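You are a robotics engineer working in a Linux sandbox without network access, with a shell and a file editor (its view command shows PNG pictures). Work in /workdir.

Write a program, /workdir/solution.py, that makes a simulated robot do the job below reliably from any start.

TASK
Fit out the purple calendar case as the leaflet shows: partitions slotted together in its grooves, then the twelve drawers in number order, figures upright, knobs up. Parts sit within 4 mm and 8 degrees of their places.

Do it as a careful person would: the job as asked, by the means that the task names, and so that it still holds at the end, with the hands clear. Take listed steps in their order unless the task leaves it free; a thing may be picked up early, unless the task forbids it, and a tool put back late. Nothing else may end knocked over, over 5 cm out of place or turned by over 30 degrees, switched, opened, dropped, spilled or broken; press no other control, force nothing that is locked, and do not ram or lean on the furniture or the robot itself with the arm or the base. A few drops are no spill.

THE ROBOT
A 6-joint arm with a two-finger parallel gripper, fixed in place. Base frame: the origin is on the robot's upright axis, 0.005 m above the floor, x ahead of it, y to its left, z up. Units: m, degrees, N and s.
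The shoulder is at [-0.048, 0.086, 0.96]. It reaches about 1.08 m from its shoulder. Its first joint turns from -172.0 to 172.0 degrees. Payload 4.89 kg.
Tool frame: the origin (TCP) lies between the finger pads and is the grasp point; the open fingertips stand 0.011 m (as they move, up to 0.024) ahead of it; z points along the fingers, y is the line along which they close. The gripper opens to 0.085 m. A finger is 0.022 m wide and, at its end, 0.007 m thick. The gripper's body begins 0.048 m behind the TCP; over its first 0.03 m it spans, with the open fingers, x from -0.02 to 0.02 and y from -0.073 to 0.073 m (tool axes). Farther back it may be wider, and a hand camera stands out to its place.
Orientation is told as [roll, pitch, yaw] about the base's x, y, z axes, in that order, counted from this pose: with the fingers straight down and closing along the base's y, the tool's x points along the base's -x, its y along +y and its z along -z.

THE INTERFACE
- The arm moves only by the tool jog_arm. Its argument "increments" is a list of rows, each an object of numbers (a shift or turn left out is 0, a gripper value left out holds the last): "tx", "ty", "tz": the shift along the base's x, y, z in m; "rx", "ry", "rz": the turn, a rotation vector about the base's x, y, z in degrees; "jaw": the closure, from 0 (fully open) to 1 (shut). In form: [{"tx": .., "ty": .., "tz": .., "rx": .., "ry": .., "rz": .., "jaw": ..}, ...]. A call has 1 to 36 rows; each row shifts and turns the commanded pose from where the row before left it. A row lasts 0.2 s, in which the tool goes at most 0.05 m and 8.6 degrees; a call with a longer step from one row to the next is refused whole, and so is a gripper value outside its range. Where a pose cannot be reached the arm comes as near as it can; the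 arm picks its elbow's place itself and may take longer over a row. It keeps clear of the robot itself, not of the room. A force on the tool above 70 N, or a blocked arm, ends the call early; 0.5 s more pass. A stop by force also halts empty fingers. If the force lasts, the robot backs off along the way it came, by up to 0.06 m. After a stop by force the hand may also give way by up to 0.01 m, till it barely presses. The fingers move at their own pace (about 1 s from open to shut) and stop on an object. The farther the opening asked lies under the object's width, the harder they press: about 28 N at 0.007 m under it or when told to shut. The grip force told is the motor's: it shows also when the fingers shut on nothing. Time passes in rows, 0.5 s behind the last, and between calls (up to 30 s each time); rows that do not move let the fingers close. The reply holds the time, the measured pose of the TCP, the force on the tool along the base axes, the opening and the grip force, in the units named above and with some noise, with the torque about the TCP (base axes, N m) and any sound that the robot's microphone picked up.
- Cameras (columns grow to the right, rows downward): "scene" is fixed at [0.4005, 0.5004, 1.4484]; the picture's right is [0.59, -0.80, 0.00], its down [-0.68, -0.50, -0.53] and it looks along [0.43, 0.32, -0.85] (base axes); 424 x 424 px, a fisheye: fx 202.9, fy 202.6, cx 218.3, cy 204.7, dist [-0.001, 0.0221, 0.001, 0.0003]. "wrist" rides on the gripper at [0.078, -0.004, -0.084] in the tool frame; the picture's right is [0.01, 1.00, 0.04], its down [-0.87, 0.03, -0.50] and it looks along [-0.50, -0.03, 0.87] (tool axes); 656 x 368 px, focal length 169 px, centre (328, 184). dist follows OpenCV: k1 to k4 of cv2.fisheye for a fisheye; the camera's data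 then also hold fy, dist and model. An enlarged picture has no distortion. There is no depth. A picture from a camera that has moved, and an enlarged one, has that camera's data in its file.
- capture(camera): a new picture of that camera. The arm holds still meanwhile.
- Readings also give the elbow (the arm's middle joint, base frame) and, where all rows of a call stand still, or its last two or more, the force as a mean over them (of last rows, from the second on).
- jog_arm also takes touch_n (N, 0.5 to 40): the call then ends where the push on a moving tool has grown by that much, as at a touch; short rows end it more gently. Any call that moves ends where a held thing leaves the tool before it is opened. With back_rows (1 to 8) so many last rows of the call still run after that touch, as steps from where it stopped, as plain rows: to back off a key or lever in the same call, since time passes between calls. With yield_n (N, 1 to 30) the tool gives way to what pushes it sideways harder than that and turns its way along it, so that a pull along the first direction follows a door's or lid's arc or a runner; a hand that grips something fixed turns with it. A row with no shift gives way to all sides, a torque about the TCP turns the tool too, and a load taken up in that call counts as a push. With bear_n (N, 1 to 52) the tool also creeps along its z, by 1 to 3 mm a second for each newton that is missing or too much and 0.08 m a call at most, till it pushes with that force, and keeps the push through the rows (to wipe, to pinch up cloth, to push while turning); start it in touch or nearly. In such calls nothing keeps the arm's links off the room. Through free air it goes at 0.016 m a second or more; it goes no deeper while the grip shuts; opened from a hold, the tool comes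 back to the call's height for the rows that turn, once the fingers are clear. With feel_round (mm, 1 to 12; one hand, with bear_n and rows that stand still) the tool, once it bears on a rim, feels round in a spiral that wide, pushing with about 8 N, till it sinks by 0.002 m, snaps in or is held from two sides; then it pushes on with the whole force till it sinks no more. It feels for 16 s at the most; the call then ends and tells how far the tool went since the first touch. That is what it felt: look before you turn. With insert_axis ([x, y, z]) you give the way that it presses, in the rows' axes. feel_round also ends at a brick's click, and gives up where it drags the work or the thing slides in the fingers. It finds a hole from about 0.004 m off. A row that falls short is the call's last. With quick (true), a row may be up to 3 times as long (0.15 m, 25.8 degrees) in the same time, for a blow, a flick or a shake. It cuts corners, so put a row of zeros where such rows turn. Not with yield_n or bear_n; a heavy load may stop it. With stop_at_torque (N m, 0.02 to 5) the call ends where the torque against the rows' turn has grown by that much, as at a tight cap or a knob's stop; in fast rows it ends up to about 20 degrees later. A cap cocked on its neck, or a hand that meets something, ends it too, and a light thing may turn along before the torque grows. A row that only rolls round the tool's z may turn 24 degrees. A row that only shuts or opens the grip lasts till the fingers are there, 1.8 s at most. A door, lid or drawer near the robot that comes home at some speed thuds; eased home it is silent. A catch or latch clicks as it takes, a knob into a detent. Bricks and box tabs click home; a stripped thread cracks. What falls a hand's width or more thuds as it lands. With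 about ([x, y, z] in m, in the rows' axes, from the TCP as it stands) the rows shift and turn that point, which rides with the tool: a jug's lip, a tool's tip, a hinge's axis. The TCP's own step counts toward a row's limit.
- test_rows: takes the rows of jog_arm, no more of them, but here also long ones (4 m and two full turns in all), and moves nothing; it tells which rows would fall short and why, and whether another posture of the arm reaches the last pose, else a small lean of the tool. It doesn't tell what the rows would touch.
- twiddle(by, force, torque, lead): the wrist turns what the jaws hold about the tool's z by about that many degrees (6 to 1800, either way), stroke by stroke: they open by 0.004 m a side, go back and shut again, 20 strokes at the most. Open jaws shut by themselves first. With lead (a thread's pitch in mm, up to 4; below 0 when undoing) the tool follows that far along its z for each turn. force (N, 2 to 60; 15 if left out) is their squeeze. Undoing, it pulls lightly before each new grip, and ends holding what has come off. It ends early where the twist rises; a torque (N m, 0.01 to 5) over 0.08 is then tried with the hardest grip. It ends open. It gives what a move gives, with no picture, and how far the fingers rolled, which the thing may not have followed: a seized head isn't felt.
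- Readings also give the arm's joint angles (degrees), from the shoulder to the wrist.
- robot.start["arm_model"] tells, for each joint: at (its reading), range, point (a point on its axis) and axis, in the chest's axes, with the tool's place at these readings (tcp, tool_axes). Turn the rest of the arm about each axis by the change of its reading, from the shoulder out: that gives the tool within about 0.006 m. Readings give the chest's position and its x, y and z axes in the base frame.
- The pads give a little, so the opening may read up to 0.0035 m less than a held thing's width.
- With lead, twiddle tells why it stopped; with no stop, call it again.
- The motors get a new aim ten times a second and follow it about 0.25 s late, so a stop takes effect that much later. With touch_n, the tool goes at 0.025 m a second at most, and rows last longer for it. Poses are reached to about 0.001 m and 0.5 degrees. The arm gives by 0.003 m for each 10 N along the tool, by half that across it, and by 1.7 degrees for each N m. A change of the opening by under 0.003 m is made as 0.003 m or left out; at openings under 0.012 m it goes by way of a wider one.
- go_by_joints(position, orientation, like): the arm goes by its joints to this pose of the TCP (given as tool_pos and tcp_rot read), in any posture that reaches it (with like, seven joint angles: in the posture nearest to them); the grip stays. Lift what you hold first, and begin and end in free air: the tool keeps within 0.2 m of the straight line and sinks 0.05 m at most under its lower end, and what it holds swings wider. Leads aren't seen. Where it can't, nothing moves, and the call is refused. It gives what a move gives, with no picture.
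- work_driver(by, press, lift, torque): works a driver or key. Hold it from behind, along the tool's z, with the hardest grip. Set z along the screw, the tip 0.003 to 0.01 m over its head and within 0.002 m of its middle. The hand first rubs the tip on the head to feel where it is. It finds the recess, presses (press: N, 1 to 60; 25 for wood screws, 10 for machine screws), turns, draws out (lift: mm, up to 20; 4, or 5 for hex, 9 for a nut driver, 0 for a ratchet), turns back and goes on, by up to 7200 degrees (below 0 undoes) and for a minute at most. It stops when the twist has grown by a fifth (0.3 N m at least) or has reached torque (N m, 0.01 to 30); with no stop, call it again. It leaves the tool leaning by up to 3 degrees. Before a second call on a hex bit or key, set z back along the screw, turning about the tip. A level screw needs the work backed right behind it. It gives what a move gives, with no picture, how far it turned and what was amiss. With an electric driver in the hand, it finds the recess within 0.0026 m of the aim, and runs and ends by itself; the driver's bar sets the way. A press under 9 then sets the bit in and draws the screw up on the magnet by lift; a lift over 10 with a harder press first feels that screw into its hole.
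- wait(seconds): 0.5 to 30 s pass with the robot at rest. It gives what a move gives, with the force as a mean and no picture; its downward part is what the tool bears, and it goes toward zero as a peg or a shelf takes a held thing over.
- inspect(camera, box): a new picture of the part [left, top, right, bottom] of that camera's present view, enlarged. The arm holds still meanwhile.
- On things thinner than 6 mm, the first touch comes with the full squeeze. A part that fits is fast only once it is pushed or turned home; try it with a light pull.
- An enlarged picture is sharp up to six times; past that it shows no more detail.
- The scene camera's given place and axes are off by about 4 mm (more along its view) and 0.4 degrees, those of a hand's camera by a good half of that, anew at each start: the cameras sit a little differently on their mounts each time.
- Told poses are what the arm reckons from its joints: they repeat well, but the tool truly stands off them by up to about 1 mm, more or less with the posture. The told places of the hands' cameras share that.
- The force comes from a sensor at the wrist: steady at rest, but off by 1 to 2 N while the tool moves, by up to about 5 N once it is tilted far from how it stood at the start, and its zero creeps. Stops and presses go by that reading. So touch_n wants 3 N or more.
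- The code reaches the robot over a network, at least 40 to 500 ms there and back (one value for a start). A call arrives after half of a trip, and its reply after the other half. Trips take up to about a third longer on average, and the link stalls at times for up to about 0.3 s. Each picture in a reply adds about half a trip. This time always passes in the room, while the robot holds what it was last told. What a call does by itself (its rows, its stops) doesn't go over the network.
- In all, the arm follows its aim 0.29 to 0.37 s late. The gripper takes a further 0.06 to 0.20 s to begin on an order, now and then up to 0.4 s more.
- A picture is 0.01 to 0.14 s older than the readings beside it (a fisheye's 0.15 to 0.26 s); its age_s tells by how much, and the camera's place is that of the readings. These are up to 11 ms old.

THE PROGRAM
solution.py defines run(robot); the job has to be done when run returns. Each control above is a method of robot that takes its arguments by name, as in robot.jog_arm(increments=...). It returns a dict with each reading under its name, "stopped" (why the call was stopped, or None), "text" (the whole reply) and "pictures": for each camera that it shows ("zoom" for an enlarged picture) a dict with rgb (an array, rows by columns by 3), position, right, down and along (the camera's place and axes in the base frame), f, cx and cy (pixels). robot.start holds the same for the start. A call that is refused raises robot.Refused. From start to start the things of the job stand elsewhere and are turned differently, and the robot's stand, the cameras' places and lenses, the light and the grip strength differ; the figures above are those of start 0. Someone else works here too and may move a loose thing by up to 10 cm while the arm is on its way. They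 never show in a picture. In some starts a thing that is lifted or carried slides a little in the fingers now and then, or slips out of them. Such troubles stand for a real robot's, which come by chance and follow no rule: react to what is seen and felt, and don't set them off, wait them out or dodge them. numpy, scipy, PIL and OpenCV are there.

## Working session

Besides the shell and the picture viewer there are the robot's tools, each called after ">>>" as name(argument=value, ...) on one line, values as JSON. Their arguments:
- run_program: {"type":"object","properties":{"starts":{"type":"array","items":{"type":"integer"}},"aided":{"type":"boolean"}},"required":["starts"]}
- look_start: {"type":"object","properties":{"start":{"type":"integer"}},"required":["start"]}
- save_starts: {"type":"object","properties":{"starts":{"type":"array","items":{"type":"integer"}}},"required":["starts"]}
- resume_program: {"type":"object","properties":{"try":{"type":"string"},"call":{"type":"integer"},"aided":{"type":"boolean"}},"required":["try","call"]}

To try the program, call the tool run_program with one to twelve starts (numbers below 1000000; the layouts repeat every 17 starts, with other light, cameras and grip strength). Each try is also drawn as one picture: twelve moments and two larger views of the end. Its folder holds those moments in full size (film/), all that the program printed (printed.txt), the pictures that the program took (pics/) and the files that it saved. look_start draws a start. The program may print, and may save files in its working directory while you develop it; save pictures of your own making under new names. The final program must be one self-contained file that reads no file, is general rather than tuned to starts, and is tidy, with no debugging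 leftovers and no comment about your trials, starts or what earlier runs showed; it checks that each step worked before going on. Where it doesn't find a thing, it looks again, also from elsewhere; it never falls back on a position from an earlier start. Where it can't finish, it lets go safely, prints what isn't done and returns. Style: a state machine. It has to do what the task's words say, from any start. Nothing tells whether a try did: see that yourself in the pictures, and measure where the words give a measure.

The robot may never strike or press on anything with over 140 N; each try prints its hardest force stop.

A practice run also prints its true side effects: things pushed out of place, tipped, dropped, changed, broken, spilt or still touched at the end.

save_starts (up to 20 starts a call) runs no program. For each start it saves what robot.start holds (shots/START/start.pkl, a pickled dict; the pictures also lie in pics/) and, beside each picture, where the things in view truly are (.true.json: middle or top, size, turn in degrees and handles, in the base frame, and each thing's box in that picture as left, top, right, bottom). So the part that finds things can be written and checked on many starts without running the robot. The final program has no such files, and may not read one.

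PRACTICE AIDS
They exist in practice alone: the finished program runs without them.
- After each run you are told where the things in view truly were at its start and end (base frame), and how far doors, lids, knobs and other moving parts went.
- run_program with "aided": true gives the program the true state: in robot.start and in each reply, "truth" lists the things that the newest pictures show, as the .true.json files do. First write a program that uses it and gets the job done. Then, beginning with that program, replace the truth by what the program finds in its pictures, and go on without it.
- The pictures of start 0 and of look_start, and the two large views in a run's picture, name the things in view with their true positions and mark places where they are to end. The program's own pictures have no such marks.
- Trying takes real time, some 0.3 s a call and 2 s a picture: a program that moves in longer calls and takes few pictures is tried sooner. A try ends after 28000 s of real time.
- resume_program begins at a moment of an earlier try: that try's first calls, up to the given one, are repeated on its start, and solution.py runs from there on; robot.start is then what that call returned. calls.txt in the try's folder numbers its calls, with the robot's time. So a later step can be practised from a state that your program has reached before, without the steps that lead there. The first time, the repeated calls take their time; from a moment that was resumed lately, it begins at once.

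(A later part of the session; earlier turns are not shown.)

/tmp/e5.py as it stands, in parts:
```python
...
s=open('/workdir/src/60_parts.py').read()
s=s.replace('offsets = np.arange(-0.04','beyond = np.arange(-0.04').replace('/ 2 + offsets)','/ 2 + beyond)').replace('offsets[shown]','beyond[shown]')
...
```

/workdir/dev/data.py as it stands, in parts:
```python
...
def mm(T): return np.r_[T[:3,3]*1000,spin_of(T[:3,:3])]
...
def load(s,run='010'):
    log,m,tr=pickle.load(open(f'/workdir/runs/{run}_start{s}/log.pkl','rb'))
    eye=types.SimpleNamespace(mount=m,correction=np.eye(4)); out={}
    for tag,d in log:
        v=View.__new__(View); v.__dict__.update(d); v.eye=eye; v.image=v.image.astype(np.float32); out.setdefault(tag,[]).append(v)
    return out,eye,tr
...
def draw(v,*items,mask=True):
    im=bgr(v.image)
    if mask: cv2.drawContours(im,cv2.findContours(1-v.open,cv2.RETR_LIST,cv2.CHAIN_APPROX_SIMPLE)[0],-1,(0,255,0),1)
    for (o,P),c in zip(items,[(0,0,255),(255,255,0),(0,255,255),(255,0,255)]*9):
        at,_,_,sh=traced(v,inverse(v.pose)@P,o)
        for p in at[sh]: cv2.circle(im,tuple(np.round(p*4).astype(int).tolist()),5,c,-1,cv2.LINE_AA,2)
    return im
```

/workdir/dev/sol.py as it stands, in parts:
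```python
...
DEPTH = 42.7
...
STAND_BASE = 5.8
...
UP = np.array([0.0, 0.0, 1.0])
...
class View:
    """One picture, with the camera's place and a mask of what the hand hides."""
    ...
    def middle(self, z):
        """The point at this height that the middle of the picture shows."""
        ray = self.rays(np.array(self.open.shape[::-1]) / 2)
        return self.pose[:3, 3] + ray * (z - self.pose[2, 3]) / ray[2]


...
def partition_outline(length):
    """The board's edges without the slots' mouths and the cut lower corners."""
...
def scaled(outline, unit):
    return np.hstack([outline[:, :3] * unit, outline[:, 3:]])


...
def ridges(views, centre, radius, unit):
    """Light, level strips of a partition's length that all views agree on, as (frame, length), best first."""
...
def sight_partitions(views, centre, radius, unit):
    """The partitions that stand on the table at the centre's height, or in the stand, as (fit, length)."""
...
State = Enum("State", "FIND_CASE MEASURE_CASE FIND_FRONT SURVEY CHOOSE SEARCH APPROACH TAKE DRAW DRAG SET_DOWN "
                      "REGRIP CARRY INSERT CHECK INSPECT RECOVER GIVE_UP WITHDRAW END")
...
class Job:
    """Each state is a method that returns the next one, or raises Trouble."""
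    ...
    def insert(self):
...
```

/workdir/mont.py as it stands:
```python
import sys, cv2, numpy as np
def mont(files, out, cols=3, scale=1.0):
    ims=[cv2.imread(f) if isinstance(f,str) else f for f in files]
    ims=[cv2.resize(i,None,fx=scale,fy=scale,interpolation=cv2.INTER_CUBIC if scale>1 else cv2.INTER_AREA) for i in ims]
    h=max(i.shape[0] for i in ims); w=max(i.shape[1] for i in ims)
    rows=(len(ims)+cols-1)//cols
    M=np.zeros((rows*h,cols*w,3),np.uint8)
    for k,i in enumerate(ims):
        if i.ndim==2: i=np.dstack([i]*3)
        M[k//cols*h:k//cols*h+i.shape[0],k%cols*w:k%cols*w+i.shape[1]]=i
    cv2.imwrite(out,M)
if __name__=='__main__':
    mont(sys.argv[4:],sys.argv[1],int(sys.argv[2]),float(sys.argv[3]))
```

```bash
cd /workdir && cat dev/base.py dev/data.py dev/t_parts.py dev/ed.py build.py; cat src/30_eye.py
```

```text
import numpy as np, cv2, pickle, json, glob, os
from scipy.spatial.transform import Rotation
np.set_printoptions(suppress=True,linewidth=200,precision=4)
DOWN=np.diag([-1.,1,-1])
def frame(p=(0,0,0),R=None):
    T=np.eye(4); T[:3,3]=p
    if R is not None: T[:3,:3]=R
    return T
def rot(ax,deg): return Rotation.from_euler(ax,deg,degrees=True).as_matrix()
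def inv(T): return frame(-T[:3,:3].T@T[:3,3],T[:3,:3].T)
def app(T,P): return np.asarray(P)@T[:3,:3].T+T[:3,3]
def twist(x): return frame(x[:3],Rotation.from_rotvec(x[3:6]).as_matrix())
def ori(yaw,pitch=0,roll=0): return rot('xyz',[roll,pitch,yaw])@DOWN
def toolT(r): return frame(r['tool_pos'],rot('xyz',r['tcp_rot'])@DOWN)
def camT(c): return frame(c['position'],Rotation.from_matrix(np.column_stack([c['right'],c['down'],c['along']])).as_matrix())
class Dev:
    def __init__(s,robot):
        s.robot=robot; s.r=robot.start; s.T=toolT(s.r); s.log=[]
        c=s.r['pictures']['wrist']; s.mount=inv(s.T)@camT(c); s.f=c['f']; s.truth=s.r.get('truth')
    def go(s,p,R,jaw=None,step=0.04,extra=1,**k):
        d=np.array(p)-s.T[:3,3]; w=Rotation.from_matrix(R@s.T[:3,:3].T).as_rotvec(degrees=True)
        n=int(max(np.linalg.norm(d)/step,np.linalg.norm(w)/8))+1
        rows=[dict(tx=d[0]/n,ty=d[1]/n,tz=d[2]/n,rx=w[0]/n,ry=w[1]/n,rz=w[2]/n) for i in range(n)]+[{'tx':0}]*extra
        if jaw is not None: rows[0]['jaw']=jaw
        s.r=s.robot.jog_arm(increments=rows,**k); s.T=frame(p,R)
        if s.r['stopped']: print('stopped',s.r['stopped'])
        return s.r
    def aim(s,P,dist,R):
        cam=frame((0,0,0),R)@s.mount
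        d=cam[:3,:3]@np.array([0,-0.35,1]); d/=np.linalg.norm(d)
        s.go(np.array(P)-d*dist-cam[:3,3],R,extra=2)
    def shot(s,tag,P=None,z=None):
        if P is None:
            r=s.robot.capture(camera='wrist'); c=r['pictures']['wrist']
        else:
            Q=app(inv(s.T@s.mount),np.atleast_2d(P)); uv=Q[:,:2]/Q[:,2:]*s.f+[328,184]
            lo,hi=uv.min(0),uv.max(0); m=(lo+hi)/2
            if z is None: z=np.clip(min(656/(hi[0]-lo[0]+16),368/(hi[1]-lo[1]+16)),1,6)
            h=np.array([328,184])/z; m=np.clip(m,h,[656,368]-h)
            r=s.robot.inspect(camera='wrist',box=[float(v) for v in (*(m-h),*(m+h))]); c=r['pictures']['zoom']
        s.log.append(dict(tag=tag,tool=toolT(s.r),pic=c,truth=r.get('truth'),gap=s.r['finger_gap'],q=s.r['joint angles']))
        return c
    def save(s): pickle.dump(s.log,open('log.pkl','wb'))
def corners(th):
    T=frame(th['centre'],rot('z',th['yaw'])); h=np.array(th['size'])/2
    return app(T,[[a*h[0],b*h[1],c*h[2]] for a in(-1,1) for b in(-1,1) for c in(-1,1)])
import sys,glob,pickle,types
sys.path[:0]=['/workdir','/workdir/dev']
from sol import *
import sol
from mont import mont
np.set_printoptions(suppress=True,linewidth=200,precision=2)
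def mm(T): return np.r_[T[:3,3]*1000,spin_of(T[:3,:3])]
STARTS=[102,105,107,108,109,110,112,113,115,118]
def load(s,run='010'):
    log,m,tr=pickle.load(open(f'/workdir/runs/{run}_start{s}/log.pkl','rb'))
    eye=types.SimpleNamespace(mount=m,correction=np.eye(4)); out={}
    for tag,d in log:
        v=View.__new__(View); v.__dict__.update(d); v.eye=eye; v.image=v.image.astype(np.float32); out.setdefault(tag,[]).append(v)
    return out,eye,tr
def bgr(im): return np.ascontiguousarray(np.clip(im,0,255).astype(np.uint8)[...,::-1])
import json,os
class Run:
    def __init__(s,pat):
        s.d=glob.glob('/workdir/runs/'+pat)[0]; s.st=pickle.load(open(s.d+'/state.pkl','rb')); s.u=s.st['unit']; s.case=s.st['case']
        s.eye=types.SimpleNamespace(mount=s.st['mount'],correction=s.st['correction'],arm=types.SimpleNamespace(gap=0))
        s.files=sorted(glob.glob(s.d+'/pics/*_zoom.png'),key=lambda f:int(os.path.basename(f).split('_')[0])); s.looks=s.st['looks']; s.calls=[l[0] for l in s.looks]
    def view(s,call):
        i=s.calls.index(call); f=s.files[i]; j=json.load(open(f[:-3]+'json')); j['rgb']=cv2.imread(f)[...,::-1]; s.eye.arm.gap=s.looks[i][1]; return View(s.eye,j)
    def between(s,a,b): return [s.view(c) for c in s.calls if a<c<=b]
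def draw(v,*items,mask=True):
    im=bgr(v.image)
    if mask: cv2.drawContours(im,cv2.findContours(1-v.open,cv2.RETR_LIST,cv2.CHAIN_APPROX_SIMPLE)[0],-1,(0,255,0),1)
    for (o,P),c in zip(items,[(0,0,255),(255,255,0),(0,255,255),(255,0,255)]*9):
        at,_,_,sh=traced(v,inverse(v.pose)@P,o)
        for p in at[sh]: cv2.circle(im,tuple(np.round(p*4).astype(int).tolist()),5,c,-1,cv2.LINE_AA,2)
    return im
import sys,time; sys.path.insert(0,'/workdir/dev')
from data import *
def calibrate(V,eye,tr):
    cs=tr[0]; u=cs['size'][0]/210.6; case=flat(*cs['centre'][:2],cs['foot_top_z'][1],cs['yaw']); views=V['case']
    def place(x,i): return inverse(frame(x[11+3*i:14+3*i])@views[i].told@nudge(x[5:11]))@case@flat(*x[:4])@enlarged(x[4])
    x,q=fit_outline(views,scaled(case_outline(),u),place,[.02]*3+[5,.05]+[.002]*3+[.25]*3+[.0002]*12,[.006,.003,.0015,.001])
    eye.correction=nudge(x[5:11]); return case@flat(*x[:4]),u*(1+x[4])
if __name__=='__main__':
  for s in STARTS:
    V,eye,tr=load(s); case,u=calibrate(V,eye,tr); z=case[2,3]-CASE_HEIGHT*u
    c=np.mean([t['centre'] for t in tr[1:6]],0)
    for views,cc,r in [(V['survey'],(.72,.3),.55),(V['rack'],c,.22)]:
        t0=time.time(); out={}; extra=[]
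        for f,L in sight_partitions(views,np.array([cc[0],cc[1],z]),r,u):
            if (abs(apply(inverse(case),f.pose[:3,3])[:2])<CASE_HALF*u+.01).all(): continue
            mid=apply(f.pose,[0,0,-DEPTH*u/2]); k=min(range(1,6),key=lambda k:np.linalg.norm(mid-tr[k]['centre'])); e=(mid-tr[k]['centre'])@f.pose[:3,:3]*1000
            if np.linalg.norm(e)<12 and (L==LONG)==(k<3): out[k]='%.2f(%.0f,%.0f,%.0f,%.0f)'%(f.quality,*e,lean(f.pose)-tr[k]['tilt'])
            else: extra.append(round(f.quality,2))
        print(s,*[out.get(k,'MISS') for k in range(1,6)],extra,'%.0fs'%(time.time()-t0))
def sub(f,a,b):
    f='/workdir/src/'+{'H':'10_head','A':'20_arm','E':'30_eye','F':'40_fit','S':'50_find','L':'55_lost','P':'60_parts','T':'70_table','J':'80_job'}[f]+'.py'
    s=open(f).read(); assert s.count(a)==1,(f,a,s.count(a)); open(f,'w').write(s.replace(a,b))
import glob,sys
src='\n\n'.join(open(f).read().rstrip('\n')+'\n' for f in sorted(glob.glob('/workdir/src/*.py')))
open('/workdir/dev/sol.py','w').write(src)
if len(sys.argv)>1 and sys.argv[1]=='final': open('/workdir/solution.py','w').write(src)
elif len(sys.argv)>1:
    open('/workdir/solution.py','w').write(src+'\n\n'+'\n\n'.join(open(f).read() for f in sys.argv[1:]))
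# ---------------------------------------------------------------- the hand camera

def camera_frame(picture):
    axes = np.column_stack([picture["right"], picture["down"], picture["along"]])
    return frame(picture["position"], Rotation.from_matrix(axes).as_matrix())


def tip_length(gap):
    """How far the fingertips stand ahead of the TCP; the fingers swing on links."""
    return TIP - 0.013 * (max(gap - 0.01, 0) / 0.075) ** 2


def hand_hulls(gap):
    """Convex pieces of the gripper, as corner points in the tool frame."""
    tip, inner = tip_length(gap), gap / 2 - 0.0008
    hulls = [box_corners((-0.03, -0.05, -0.075), (0.03, 0.05, -0.05))]
    pad = box_corners((-0.012, inner, tip - 0.04), (0.012, inner + 0.009, tip + 0.0008))
    joint = box_corners((-0.019, inner, tip - 0.052), (0.019, inner + 0.026, tip - 0.039))
    back = box_corners((-0.009, inner, tip - 0.04), (0.009, inner + 0.016, tip - 0.008))
    knuckle = box_corners((-0.021, 0.0, -0.06), (0.021, 0.075, -0.045))
    for side in (1, -1):
        hulls += [piece * (1, side, 1) for piece in (pad, np.vstack([back, joint]), np.vstack([joint, knuckle]))]
    return hulls


@cache
def hand_points(gap):
    """Points all over the hand, its camera and the wrist, and between the fingertips, in the tool frame."""
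    ring = [(0.042 * np.cos(a), 0.042 * np.sin(a), z) for a in np.arange(8) * np.pi / 4 for z in (-0.075, -0.2)]
    hulls = hand_hulls(gap) + [np.array(ring), box_corners((0.04, -0.02, -0.115), (0.103, 0.014, -0.074)),
                               box_corners((-0.07, -0.016, -0.11), (-0.04, 0.016, -0.074))]
    points = [np.linspace(a, b, 5) for hull in hulls for a, b in combinations(hull, 2)]
    swept = list(product((-0.011, 0, 0.011), either_way(gap / 2, 0.002), [tip_length(gap) - 0.003]))
    return np.unique(np.round(np.vstack(points + swept), 4), axis=0)


class View:
    """One picture, with the camera's place and a mask of what the hand hides."""

    def __init__(self, eye, picture):
        self.eye = eye
        self.told = camera_frame(picture)
        self.f = picture["f"]
        self.centre = np.array([picture["cx"], picture["cy"]]) - 0.5
        self.image = cv2.GaussianBlur(picture["rgb"].astype(np.float32), (0, 0), 0.7)
        self.open = np.ones(self.image.shape[:2], np.uint8)
        for hull in hand_hulls(eye.arm.gap):
            self.hide(apply(self.tool, hull))

    @property
    def pose(self):
        return self.told @ self.eye.correction

    @property
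    def tool(self):
        return self.told @ inverse(self.eye.mount)

    def pixels(self, in_camera):
        return in_camera[..., :2] / np.maximum(in_camera[..., 2:], 0.005) * self.f + self.centre

    def rays(self, pixels):
        return unit_vector((pixels - self.centre) @ self.pose[:3, :2].T + self.f * self.pose[:3, 2])

    def seen_from(self, pose, points):
        """The directions to the camera from points of a thing at this pose, in its frame."""
        return unit_vector(apply(inverse(pose), self.pose[:3, 3]) - points)

    def project(self, points):
        return self.pixels(apply(inverse(self.pose), points))

    def hide(self, corners):
        cv2.fillConvexPoly(self.open, cv2.convexHull(np.round(self.project(corners)).astype(np.int32)), 0)

    def shows(self, pixels):
        return sample(self.open, pixels, cv2.INTER_NEAREST) > 0

    def colours(self, points):
        """The colours at points of the room, and whether the picture shows each."""
        pixels = self.project(points)
        return sample(self.image, pixels.clip(0, np.subtract(self.open.shape[::-1], 1))), self.shows(pixels)

    def plan(self, plane, half, grain):
        """The picture laid flat on a frame's xy plane, with columns along its x and rows along its y."""
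        x, y = np.meshgrid(either_way(half[0], grain), either_way(half[1], grain))
        return self.colours(apply(plane, np.dstack([x, y, np.zeros_like(x)])))

    def middle(self, z):
        """The point at this height that the middle of the picture shows."""
        ray = self.rays(np.array(self.open.shape[::-1]) / 2)
        return self.pose[:3, 3] + ray * (z - self.pose[2, 3]) / ray[2]


def sample(image, pixels, how=cv2.INTER_LINEAR):
    """The image's values at an array of (column, row) places; zero outside it."""
    count = pixels.size // 2
    grid = np.zeros((count // 1024 + 1, 1024, 2), np.float32)
    grid.reshape(-1, 2)[:count] = np.clip(pixels.reshape(-1, 2), -9, 9999)
    values = cv2.remap(image, grid, None, how)
    return values.reshape(-1, *image.shape[2:])[:count].reshape(pixels.shape[:-1] + image.shape[2:])


class Eye:
    """The hand camera. Its told place on the hand is put right by `correction`."""

    def __init__(self, robot, arm):
        self.robot, self.arm = robot, arm
        picture = robot.start["pictures"]["wrist"]
        self.f = picture["f"]
        self.centre = np.array([picture["cx"], picture["cy"]])
        self.size = np.array(picture["rgb"].shape[1::-1], float)
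        self.mount = inverse(arm.pose) @ camera_frame(picture)
        self.mounts = [self.mount]
        self.correction = np.eye(4)

    def look(self, points=None, margin=6):
        """A picture enlarged to hold these points of the room, or the whole view."""
        low, high = np.zeros(2), self.size
        if points is not None:
            seen = apply(inverse(self.arm.pose @ self.mount @ self.correction), points)
            pixels = seen[:, :2] / np.maximum(seen[:, 2:], 0.01) * self.f + self.centre
            low, high = np.clip([pixels.min(0) - margin, pixels.max(0) + margin], 0, self.size)
            half = self.size / 2 * np.clip(((high - low) / self.size).max(), 1 / 6, 1)
            middle = np.clip((low + high) / 2, half, self.size - half)
            low, high = middle - half, middle + half
        box = np.round(np.r_[low, high]).astype(int).tolist()
        picture = self.robot.inspect(camera="wrist", box=box)["pictures"]["zoom"]
        self.mounts.append(inverse(self.arm.pose) @ camera_frame(picture))
        mean = np.median(self.mounts, axis=0)
        self.mount = frame(mean[:3, 3], Rotation.from_matrix(mean[:3, :3]).as_matrix())
        return View(self, picture)

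    def facing(self, point, wanted, yaw):
        """The tool pose that looks at the point from the wanted place, or from as near to it as the arm gets."""
        ray = hand_axes(yaw) @ self.mount[:3, :3] @ unit_vector(np.array([0, -0.25, 1]))
        for retreat in np.r_[0:0.4:0.015, -0.015:-0.2:-0.015]:
            place = wanted + self.arm.inward(point) * retreat
            axes = spin(swing(ray, point - place)) @ hand_axes(yaw)
            pose = frame(place - axes @ self.mount[:3, 3], axes)
            if self.arm.reaches(pose, spare=0.012):
                return pose
        raise Trouble("there is no pose to look from")
```

```bash
cd /workdir && cat src/40_fit.py; sed -n 1,75p src/10_head.py
```

```text
# ---------------------------------------------------------------- fitting outlines to pictures
# An outline has a row for each point on an edge: its place, the edge's direction, the direction in
# which the picture gets brighter (zero if unknown), and the normals of the two faces that meet there.

Fit = namedtuple("Fit", "pose quality")


def edge(a, b, count, faces=(UP, UP), brighter=(0, 0, 0)):
    a, b = np.asarray(a, float), np.asarray(b, float)
    places = a + np.outer((np.arange(count) + 0.5) / count, b - a)
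    return np.hstack([places, np.tile(np.r_[unit_vector(b - a), brighter, faces[0], faces[1]], (count, 1))])


def box_outline(half, counts):
    """The twelve edges of a box that hangs below the origin."""
    rows, axes = [], np.eye(3)
    for i, a, b in product(range(3), (-1, 1), (-1, 1)):
        faces = axes[(i + 1) % 3] * a, axes[(i + 2) % 3] * b
        middle, along = (faces[0] + faces[1] - UP) * half, axes[i] * half * 0.92
        rows.append(edge(middle - along, middle + along, counts[i], faces))
    return np.vstack(rows)


def case_outline():
    """The rim: where the dark wall meets the light liner, and the mouths of the grooves."""
    rows = []
    for axis, side in product((0, 1), (-1, 1)):
        out, along, cells = np.eye(3)[axis] * side, np.eye(3)[1 - axis], 3 + axis
        wall = out * (CASE_HALF[axis] - CASE_WALL)
        for k in range(cells):
            middle = wall + along * (k - (cells - 1) / 2) * PITCH
            rows.append(edge(middle - 19 * along, middle + 19 * along, 10, brighter=-out))
            for end in (-1, 1):
                if 0 <= k + end < cells:
                    mouth = middle + along * end * (PITCH / 2 - 3.8)
                    rows.append(edge(mouth, mouth - out * CASE_LINER, 1, brighter=-along * end))
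    return np.vstack(rows)


def drawer_outline():
    """The box, and the mouth of its open side."""
    half, out = DRAWER / 2, (0, 1, 0)
    mouth = box_corners((DRAWER_WALL - half, half, DRAWER_WALL - DEPTH), (half - DRAWER_WALL, half, -DRAWER_FRONT))
    return np.vstack([box_outline(np.array([half, half, DEPTH / 2]), (14, 14, 10))]
                     + [edge(mouth[a], mouth[b], 8, (out, out)) for a, b in ((0, 1), (1, 5), (5, 4), (4, 0))])


def slots_of(length):
    return PITCH * (np.array([-1.0, 0.0, 1.0]) if length == LONG else np.array([-0.5, 0.5]))


def partition_outline(length):
    """The board's edges without the slots' mouths and the cut lower corners."""
    rows = box_outline(np.array([length, BOARD, DEPTH]) / 2, (48, 3, 10))
    x, z = rows[:, 0], rows[:, 2]
    rows[z == 0, 6:9] = (UP - rows[:, 9:12] - rows[:, 12:15])[z == 0]
    slotted_side = z > -1 if length == LONG else z < 1 - DEPTH
    mouth = slotted_side & (np.abs(x[:, None] - slots_of(length)).min(1) < 6)
    return rows[~mouth & ~((np.abs(x) > length / 2 - 4) & (z < 6 - DEPTH))]


def scaled(outline, unit):
    return np.hstack([outline[:, :3] * unit, outline[:, 3:]])


def moved(T, outline):
    return np.hstack([apply(T, outline[:, :3])] + [v @ T[:3, :3].T for v in np.hsplit(outline[:, 3:], 4)])


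def traced(view, to_camera, outline):
    """An outline in the picture, for one transform to the camera or a stack of them.

    Returns its pixels, their normals, the sign of the step along these, and which points are in sight."""
    axes, origin = np.swapaxes(to_camera[..., :3, :3], -1, -2), to_camera[..., None, :3, 3]
    at, ahead, brighter = (view.pixels((outline[:, :3] + 1e-4 * d) @ axes + origin)
                           for d in (0, outline[:, 3:6], outline[:, 6:9]))
    normal = unit_vector(ahead - at)[..., ::-1] * (1, -1)
    sign = np.sign(np.round(((brighter - at) * normal).sum(-1), 9))
    sight = unit_vector(inverse(to_camera)[..., None, :3, 3] - outline[:, :3])
    facing = np.maximum((sight * outline[:, 9:12]).sum(-1), (sight * outline[:, 12:15]).sum(-1)) > 0.07
    return at, normal, sign, facing & view.shows(at + 2 * normal) & view.shows(at - 2 * normal)


def step_size(change, sign):
    return np.where(sign == 0, np.linalg.norm(change, axis=-1), np.maximum(change.sum(-1) * sign, 0) / 1.7)


def contrast(views, outline, poses, width=1.0):
    """For each of many poses, how sharply the pictures change across the outline (0 to 1)."""
    total, count = 0, 0.05 * len(outline)
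    for view in views:
        at, normal, sign, shown = traced(view, inverse(view.pose) @ poses, outline)
        one, other = (sample(view.image, at + side * width * normal) + 12 for side in (1, -1))
        step = step_size(np.log(one / other), sign)
        total, count = total + (shown * step / (step + 0.15)).sum(-1), count + shown.sum(-1)
    return total / count


def offsets(**ranges):
    """A stack of frames, for all combinations of the given shifts and turns."""
    axes = [ranges.get(name, [0.0]) for name in ("x", "y", "z", "rx", "ry", "rz")]
    x = np.stack(np.meshgrid(*axes), -1).reshape(-1, 6)
    steps = np.tile(np.eye(4), (len(x), 1, 1))
    steps[:, :3, 3], steps[:, :3, :3] = x[:, :3], Rotation.from_rotvec(x[:, 3:], degrees=True).as_matrix()
    return steps


def best_pose(views, outline, guess, width=1.0, **ranges):
    """The pose of best contrast among all that lie off the guess by the given shifts and turns."""
    poses = guess @ offsets(**ranges)
    scores = [contrast(views, outline, some, width) for some in np.array_split(poses, len(poses) // 2000 + 1)]
    return poses[np.concatenate(scores).argmax()]


def find_edges(view, to_camera, outline, reach):
    """Looks across each edge for the step in colour.

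    Returns the points in sight, the edges' normals in the picture, where along these the steps lie,
    and whether there was a step at all."""
    at, normal, sign, shown = traced(view, to_camera, outline)
    points, at, normal, sign = outline[shown, :3], at[shown], normal[shown], sign[shown, None]
    along = normal[:, ::-1] * (1, -1)
    radius = np.clip(reach * view.f / np.maximum(apply(to_camera, points)[:, 2:], 0.05), 2, 60)
    widest = np.ceil(radius.max(initial=2)) + 1
    shifts = np.arange(-widest, widest + 0.1, 0.5)
    across = at[:, None] + normal[:, None] * shifts[:, None]
    profile = np.mean([sample(view.image, across + along[:, None] * k) for k in (-2, -1, 0, 1, 2)], axis=0)
    step = step_size(profile[:, 2:] - profile[:, :-2], sign)
    shifts, before, here, after = shifts[2:-2], step[:, :-2], step[:, 1:-1], step[:, 2:]
    usable = (here >= before) & (here > after) & (np.abs(shifts) <= radius) & view.shows(across[:, 2:-2])
    merit = usable * np.sqrt(here) * (1 - 0.5 * (shifts / radius) ** 2)
    best = np.arange(len(at)), merit.argmax(1)
    bend = np.minimum(before[best] - 2 * here[best] + after[best], -1e-6)
    found = (at * normal).sum(1) + shifts[best[1]] + np.clip(0.25 * (before[best] - after[best]) / bend, -0.5, 0.5)
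    return points, normal, found, usable[best] & (here[best] > 2.5)


def fit_outline(views, outline, place, spread, reaches):
    """Finds the values x for which place(x, i), the transform to camera i, lays the outline on its edges.

    The values are drawn toward zero according to their spread. Returns them and the share of the
    points in sight that lie on an edge."""
    spread = np.asarray(spread, float)
    x = np.zeros(len(spread))
    for reach in reaches:
        marks = [find_edges(view, place(x, i), outline, reach) for i, view in enumerate(views)]
        distinct = np.concatenate([mark[3] for mark in marks])
        if distinct.sum() < 12:
            return x, 0.0

        def misses(values):
            return np.concatenate([(view.pixels(apply(place(values, i), points)) * normal).sum(1) - found
                                   for i, (view, (points, normal, found, _)) in enumerate(zip(views, marks))])

        slopes = np.column_stack([(misses(x + d) - misses(x)) / 1e-4 for d in np.diag(spread) * 1e-4])
        for _ in range(6):
            miss = misses(x)
            noise = max(0.25, 1.5 * np.median(np.abs(miss[distinct])))
            weight = distinct / (1 + (miss / (2 * noise)) ** 2) ** 2 / (8 * noise ** 2)
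            normal_matrix = slopes.T @ (slopes * weight[:, None]) + np.eye(len(x))
            x = x - spread * np.linalg.solve(normal_matrix, slopes.T @ (weight * miss) + x / spread)
    return x, float(np.mean(distinct & (np.abs(misses(x)) < 1.2)))


def fit_pose(views, outline, guess, spread, reaches):
    """Refines a thing's pose. The spread is given along and about its own axes."""
    cameras = [inverse(view.pose) for view in views]

    def place(x, i):
        shift = x[3 + 3 * i:6 + 3 * i] if i else np.zeros(3)
        return cameras[i] @ frame(shift) @ guess @ nudge(x)

    x, quality = fit_outline(views, outline, place, np.r_[spread, [0.0003] * 3 * (len(views) - 1)], reaches)
    return Fit(guess @ nudge(x), quality)
"""Fits out the calendar case: two long partitions, three short ones, then drawers 1 to 12.

Everything is found with the hand camera, by laying outlines of the kit's parts on its pictures.
The state machine is the class Job, at the end.
"""
from collections import Counter, namedtuple
from enum import Enum
from functools import cache
from itertools import combinations, permutations, product

import cv2
import numpy as np
from scipy.spatial.transform import Rotation

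# The kit's proportions, in units of a fiftieth of the cell pitch. The unit's length is measured.
UNITS = np.arange(0.88, 1.19, 0.025) / 1000
PITCH = 50.0
CASE_HALF = np.array([105.3, 80.3])
CASE_WALL = 3.75
CASE_LINER = 3.05
CASE_HEIGHT = 47.0
LABEL_AT = 24.5
DEPTH = 42.7
BOARD = 3.0
LONG, SHORT = 201.8, 151.7
DRAWER, DRAWER_WALL, DRAWER_FRONT = 44.75, 1.8, 2.8
KNOB_AT, KNOB_RADIUS, KNOB_HEIGHT = 12.0, 6.0, 14.2
FIGURE_AT, DIGIT_PITCH = -7.4, 13.6
STAND_BASE = 5.8
STAND = [((-64, -106, 0), (64, 106, STAND_BASE)), ((-64, -106, 0), (-49, 106, 21)), ((49, -106, 0), (64, 106, 21))]

# The digits 0 to 9 as pen strokes; each point is a column and a row, in hexadecimal.
STROKES = ("4f 7e 8a 85 71 40 11 05 0a 1e 4f", "1c 4f 5f 50 10 80", "0c 2f 6f 8d 8a 13 00 80",
           "0c 2f 6f 8d 8a 68 38 68 86 82 60 20 03", "60 6f 05 04 94", "7f 1f 18 3a 6a 87 83 60 20 03",
           "7d 6f 3f 1d 09 05 11 30 60 83 87 69 39 06", "0f 8f 59 33 30",
           "38 0a 0d 2f 6f 8d 8a 58 38 06 02 20 60 82 86 58", "12 20 50 72 86 8a 7e 5f 2f 0c 08 26 56 89")

# The hand, in metres.
FULL_GAP = 0.085
TIP = 0.024
DOWN = np.diag([-1.0, 1.0, -1.0])
UP = np.array([0.0, 0.0, 1.0])

# Costs from which a way to move a part counts as awkward, and a grip as risky.
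AWKWARD, RISKY = 28, 60


# ---------------------------------------------------------------- frames

def frame(position=(0, 0, 0), axes=None):
    T = np.eye(4)
    T[:3, 3] = position
    if axes is not None:
        T[:3, :3] = axes
    return T


def turn(axes, degrees):
    return Rotation.from_euler(axes, degrees, degrees=True).as_matrix()


def spin(vector):
    """Rotation matrix of a rotation vector in degrees."""
    return cv2.Rodrigues(np.radians(np.asarray(vector, float)))[0]


def spin_of(axes):
    return Rotation.from_matrix(axes).as_rotvec(degrees=True)


def swing(a, b):
    """The shortest rotation vector that turns direction a into direction b."""
    pivot = np.cross(a, b)
    return unit_vector(pivot) * np.degrees(np.arctan2(np.linalg.norm(pivot), a @ b))
```

>>> save_starts(starts=[4011])

```text
shots/4011: start.pkl, pics/000_scene.true.json, pics/000_wrist.true.json
```

```bash
cd /workdir && sed -n 75,175p src/10_head.py; cat src/20_arm.py; ls runs/024_start4011/pics/*_zoom.png | head -22 | xargs -n1 basename | tr '\n' ' '
```

```text
def nudge(x):
    return frame(x[:3], spin(x[3:6]))


def enlarged(share):
    return np.diag([1 + share] * 3 + [1])


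def inverse(T):
    return np.linalg.inv(T)


def apply(T, points):
    return np.asarray(points, float) @ T[:3, :3].T + T[:3, 3]


def raised(T, height):
    return frame(UP * height) @ T


def at_height(T, z):
    return raised(T, z - T[2, 3])


def heading(T):
    return np.degrees(np.arctan2(T[1, 0], T[0, 0]))


def lean(T):
    """Angle between a frame's z and the vertical."""
    return np.degrees(np.arccos(np.clip(T[2, 2], -1, 1)))


def flat(x, y, z, yaw):
    return frame((x, y, z), turn("z", yaw))


def wrap(degrees, period=360.0):
    return (degrees + period / 2) % period - period / 2


def unit_vector(v):
    return v / (np.linalg.norm(v, axis=-1, keepdims=True) + 1e-12)


def distance(A, B):
    return np.linalg.norm(A[:3, 3] - B[:3, 3])


def angle(A, B):
    return np.linalg.norm(spin_of(A[:3, :3] @ B[:3, :3].T))


def either_way(limit, step):
    count = int(round(limit / step))
    return np.arange(-count, count + 1) * step


def hand_axes(yaw, tilt=(0.0, 0.0)):
    """The tool's axes: fingers down, tilted by a level rotation vector, then turned by yaw."""
    return turn("z", yaw) @ spin([tilt[0], tilt[1], 0]) @ DOWN


def yaw_and_tilt(axes):
    tilt = swing(-UP, axes[:, 2])
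    yaw = heading(spin(-tilt) @ axes @ DOWN)
    return yaw, (tilt @ turn("z", yaw))[:2]


def box_corners(low, high):
    return np.array(list(product(*zip(low, high))), float)


def box_skin(half):
    """Points on the faces of a box that hangs below the origin, and the faces' normals there."""
    points, normals = [], []
    for normal in np.vstack([np.eye(3), -np.eye(3)]):
        face = list(product(*([n * h] if n else either_way(max(h - 0.006, 0), 0.006) for n, h in zip(normal, half))))
        points, normals = points + face, normals + [normal] * len(face)
    return np.array(points) - UP * half, np.array(normals)


def beyond_box(points, pose, corners):
    """How far the points lie outside a box, along each of its axes."""
    return np.abs(apply(inverse(pose), points) - corners.mean(0)) - np.ptp(corners, axis=0) / 2


def box_distance(points, pose, corners):
    """How near the points come to a box; below zero inside it."""
    return beyond_box(points, pose, corners).max(1).min(initial=1.0)


def depth_among(point, points):
    """How far a point lies inside the others' hull, seen from above."""
    return cv2.pointPolygonTest(cv2.convexHull(np.float32(points[:, :2])), point[:2].tolist(), True)


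class Trouble(Exception):
    """A step didn't work out."""
# ---------------------------------------------------------------- the arm

# The length that the arm has to spare, whether it is folded too tightly, its first and last joints'
# angles, and the two ends of the wrist's first joint.
Posture = namedtuple("Posture", "spare cramped first last wrist")


class Arm:
    """Moves the tool to poses, and knows which poses can be reached."""

    def __init__(self, robot):
        self.robot = robot
        self.reading = robot.start
        self.aim = self.pose
        model = robot.start["arm_model"]
        point, across = np.array(model["point"]), np.array(model["axis"][1])

        def in_plane(v):
            return np.linalg.norm(v - across * (v @ across))

        self.pivot = point[0] + robot.start["chest position"]
        self.span = in_plane(point[3] - point[1]) + in_plane(point[4] - point[3])
        self.side_step = (point[5] - point[0]) @ across
        self.wrist_link = abs((point[6] - point[5]) @ model["axis"][5])
        self.hand_link = abs((model["tcp"] - point[5]) @ model["axis"][6])

    @property
    def pose(self):
        return frame(self.reading["tool_pos"], turn("xyz", self.reading["tcp_rot"]) @ DOWN)

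    @property
    def gap(self):
        return self.reading["finger_gap"]

    def inward(self, point):
        return unit_vector((self.pivot - point) * (1, 1, 0))

    def posture(self, T):
        wrist = T[:3, 3] - self.hand_link * T[:3, 2] - self.pivot
        radius = max(np.hypot(wrist[0], wrist[1]), 0.2)
        first = np.arctan2(wrist[1], wrist[0]) - np.arcsin(self.side_step / radius)
        across = np.array([-np.sin(first), np.cos(first), 0])
        link = np.cross(across, T[:3, 2])
        forearm = wrist + self.wrist_link * unit_vector(link) - self.side_step * across
        last = np.arctan2(np.cross(link, T[:3, 0]) @ T[:3, 2], link @ T[:3, 0])
        cramped = radius < 0.3 or np.linalg.norm(forearm) < 0.22 or np.linalg.norm(link) < 0.35
        return Posture(self.span - np.linalg.norm(forearm), cramped, np.degrees(first), np.degrees(last),
                       self.pivot + forearm + np.outer((self.side_step, 0), across))

    def reaches(self, *poses, spare=0.006):
        return all(p.spare >= spare and not p.cramped and abs(p.last) < 166 for p in map(self.posture, poses))

    def way(self, start, goal, step=0.04):
        """Poses from start to goal, eased at both ends, kept in reach, turning as the last joint allows."""
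        ends = []
        for T in (start, goal):
            yaw, tilt = yaw_and_tilt(T[:3, :3])
            posture = self.posture(T)
            ends.append(np.r_[T[:3, 3], posture.first - posture.last + wrap(yaw - posture.first + posture.last), tilt])
        change = ends[1] - ends[0]
        steps = max(np.linalg.norm(change[:3]) / step, (abs(change[3]) + np.linalg.norm(change[4:])) / 8.0)
        pace = np.ones(1) if steps < 0.4 else np.r_[0.35, 0.7, np.ones(max(0, int(steps - 1.1))), 0.7, 0.35]
        values = ends[0] + np.outer(np.cumsum(pace) / pace.sum(), change)
        poses = [frame(v[:3], hand_axes(v[3], v[4:])) for v in values]
        return [frame(self.inward(T[:3, 3]) * max(0.0, 0.003 - self.posture(T).spare)) @ T for T in poses]

    def jog(self, rows, **options):
        self.reading = self.robot.jog_arm(increments=rows, **options)
        return self.reading["stopped"]

    def follow(self, goals, step, **options):
        """Goes through the goals in turn. Returns why it stopped short, or None."""
        poses, rows = [self.aim], []
        for goal in goals:
            poses += self.way(poses[-1], goal, step)
        for a, b in zip(poses, poses[1:] + poses[-1:]):
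            pieces = 1 + int(distance(a, b) / 0.048)
            values = np.r_[b[:3, 3] - a[:3, 3], spin_of(b[:3, :3] @ a[:3, :3].T)] / pieces
            rows += [dict(zip(("tx", "ty", "tz", "rx", "ry", "rz"), values.tolist()))] * pieces
        for first in range(0, len(rows), 36):
            stopped = self.jog(rows[first:first + 36], **options)
            if stopped:
                break
        arrived = distance(self.pose, poses[-1]) < 0.0035 and angle(self.pose, poses[-1]) < 2
        self.aim = poses[-1] if arrived and not stopped else self.pose
        return stopped

    def move(self, *goals, step=0.04):
        stopped = self.follow(goals, step)
        if stopped:
            raise Trouble(stopped)

    def probe(self, goal, force=4, step=0.005):
        """Moves slowly toward the goal. Returns whether something stopped it."""
        return bool(self.follow([goal], step, touch_n=force))

    def settle(self, goal):
        """Takes up the joints' play at the goal, till the pose that is read agrees with it."""
        for _ in range(4):
            error = goal[:3, 3] - self.pose[:3, 3]
            if np.linalg.norm(error[:2]) < 0.0004 and abs(error[2]) < 0.001:
                break
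            self.move(frame(0.7 * error) @ self.aim)

    def set_gap(self, gap):
        self.jog([{"jaw": float(np.clip(1 - gap / FULL_GAP, 0, 1))}])
002_zoom.png 005_zoom.png 007_zoom.png 010_zoom.png 012_zoom.png 015_zoom.png 017_zoom.png 020_zoom.png 023_zoom.png 025_zoom.png 028_zoom.png 030_zoom.png 033_zoom.png 035_zoom.png 038_zoom.png 040_zoom.png 043_zoom.png 046_zoom.png 048_zoom.png 050_zoom.png 054_zoom.png 066_zoom.png 
```

```bash
cd /workdir && cat > dev/replay.py <<'EOF'
"""Replays the looking states of a run on its saved pictures (needs shots/START/start.pkl or any start for the arm)."""
import sys; sys.path.insert(0,'/workdir/dev')
from data import *
def pic(f):
    j=json.load(open(f[:-3]+'json')); j['rgb']=cv2.imread(f)[...,::-1]; return j
class Fake:
    Refused=KeyError
    def __init__(s,d):
        s.d=d; n=d.split('start')[1]
        p=f'/workdir/shots/{n}/start.pkl'
        s.start=pickle.load(open(p,'rb'))
        s.files=sorted(glob.glob(d+'/pics/*_zoom.png'),key=lambda f:int(os.path.basename(f).split('_')[0])); s.i=0
    def inspect(s,**k):
        p=pic(s.files[s.i]); s.i+=1; return dict(pictures=dict(zoom=p))
def job_for(pat,upto='SURVEY'):
    d=glob.glob('/workdir/runs/'+pat.replace('_','*'))[0]; r=Fake(d); j=Job(r)
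    j.arm.reading=dict(r.start)
    j.travel=lambda g:None
    j.eye.look=lambda *a,**k: View(j.eye,r.inspect()['pictures']['zoom'])
    st=State.FIND_CASE
    while True:
        was=st; st=getattr(j,st.name.lower())()
        if was.name==upto: break
    def view(n,gap=0.018):
        j.arm.reading['finger_gap']=gap; return View(j.eye,pic(d+'/pics/%03d_zoom.png'%n))
    j.view=view
    return j
EOF
cat > /tmp/t1.py <<'EOF'
import sys; sys.path.insert(0,'/workdir/dev')
from replay import *
j=job_for('024_4011'); t=j.table; u=t.unit
print(mm(t.case),u,[mm(p.pose) for p in t.partitions])
ims=[]
for ns,gap in ((46,48,50),.085),((133,135,138),.018),((186,188,190),.018):
    V=[j.view(n,gap) for n in ns]; c=V[0].middle(t.z); print(ns,c)
    print(' ridges',[(mm(p)[[0,1,5]].round().tolist(),L) for p,L in ridges(V,np.r_[c[:2],t.z]+UP*(DEPTH+STAND_BASE)*u,.25,u)][:24])
    F=sight_partitions(V,np.r_[c[:2],t.z],.25,u)
    for f,L in F: print('  ',mm(f.pose),round(f.quality,2),L)
    ims+=[draw(v,*[(scaled(partition_outline(L),u),f.pose) for f,L in F]) for v in V]
mont(ims[3:],'/tmp/m.png',3,1)
EOF
python3 /tmp/t1.py
```

```text
[735.5  316.64 786.62   0.     0.   -76.62] 0.001026068657126227 [array([740.3 , 601.82, 788.24,   0.  ,   0.  ,  92.07]), array([695.08, 600.15, 788.12,   0.  ,   0.  ,  92.08]), array([875.83, 606.8 , 788.29,   0.  ,   0.  ,  92.11]), array([830.66, 605.06, 788.3 ,   0.  ,   0.  ,  92.11]), array([785.52, 603.45, 788.25,   0.  ,   0.  ,  92.11])]
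(46, 48, 50) [0.76 0.58 0.74]
 ridges [([917.0, 361.0, 105.0], 201.8), ([694.0, 601.0, 92.0], 201.8), ([739.0, 602.0, 92.0], 201.8), ([807.0, 332.0, 102.0], 201.8), ([877.0, 606.0, 92.0], 151.7), ([831.0, 603.0, 92.0], 151.7), ([786.0, 600.0, 92.0], 151.7), ([811.0, 333.0, 105.0], 201.8), ([714.0, 416.0, 14.0], 151.7), ([892.0, 708.0, 106.0], 151.7), ([920.0, 369.0, 110.0], 201.8), ([998.0, 653.0, 12.0], 201.8), ([1000.0, 659.0, 18.0], 151.7), ([795.0, 330.0, 102.0], 151.7), ([734.0, 647.0, 2.0], 151.7)]
   [695.06 600.14 788.11  -0.02  -0.04  92.08] 0.76 201.8
   [785.49 603.41 788.24   0.01  -0.12  92.11] 0.75 151.7
   [875.74 606.77 788.29  -0.08  -0.19  92.11] 0.75 151.7
   [830.64 605.02 788.3    0.04  -0.09  92.11] 0.75 151.7
   [740.23 601.82 788.24  -0.1   -0.1   92.07] 0.69 201.8
(133, 135, 138) [0.73 0.58 0.74]
 ridges [([809.0, 339.0, 104.0], 201.8), ([757.0, 331.0, 104.0], 201.8), ([756.0, 605.0, 74.0], 151.7), ([800.0, 592.0, 75.0], 151.7), ([710.0, 417.0, 14.0], 151.7), ([912.0, 364.0, 104.0], 201.8), ([910.0, 356.0, 101.0], 201.8), ([759.0, 632.0, 165.0], 151.7), ([790.0, 338.0, 104.0], 201.8), ([802.0, 342.0, 99.0], 201.8), ([762.0, 641.0, 165.0], 151.7), ([834.0, 552.0, 75.0], 151.7), ([908.0, 337.0, 93.0], 151.7), ([885.0, 367.0, 144.0], 151.7), ([913.0, 396.0, 146.0], 151.7), ([727.0, 661.0, 164.0], 151.7), ([740.0, 323.0, 104.0], 151.7)]
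   [755.9  606.75 788.17   0.05   0.    74.63] 0.77 151.7
   [799.89 594.89 788.07  -0.09  -0.12  75.29] 0.75 151.7
   [807.83 339.97 787.03  -4.    -5.05 103.53] 0.45 201.8
(186, 188, 190) [0.76 0.58 0.74]
 ridges [([918.0, 360.0, 105.0], 201.8), ([808.0, 331.0, 104.0], 201.8), ([786.0, 601.0, 92.0], 151.7), ([710.0, 417.0, 14.0], 151.7), ([915.0, 356.0, 102.0], 201.8), ([761.0, 320.0, 104.0], 201.8), ([773.0, 629.0, 2.0], 151.7), ([773.0, 638.0, 2.0], 151.7), ([882.0, 740.0, 106.0], 151.7), ([811.0, 340.0, 108.0], 201.8), ([778.0, 586.0, 93.0], 151.7)]
   [786.   602.49 788.32   0.07  -0.07  92.45] 0.75 151.7
```

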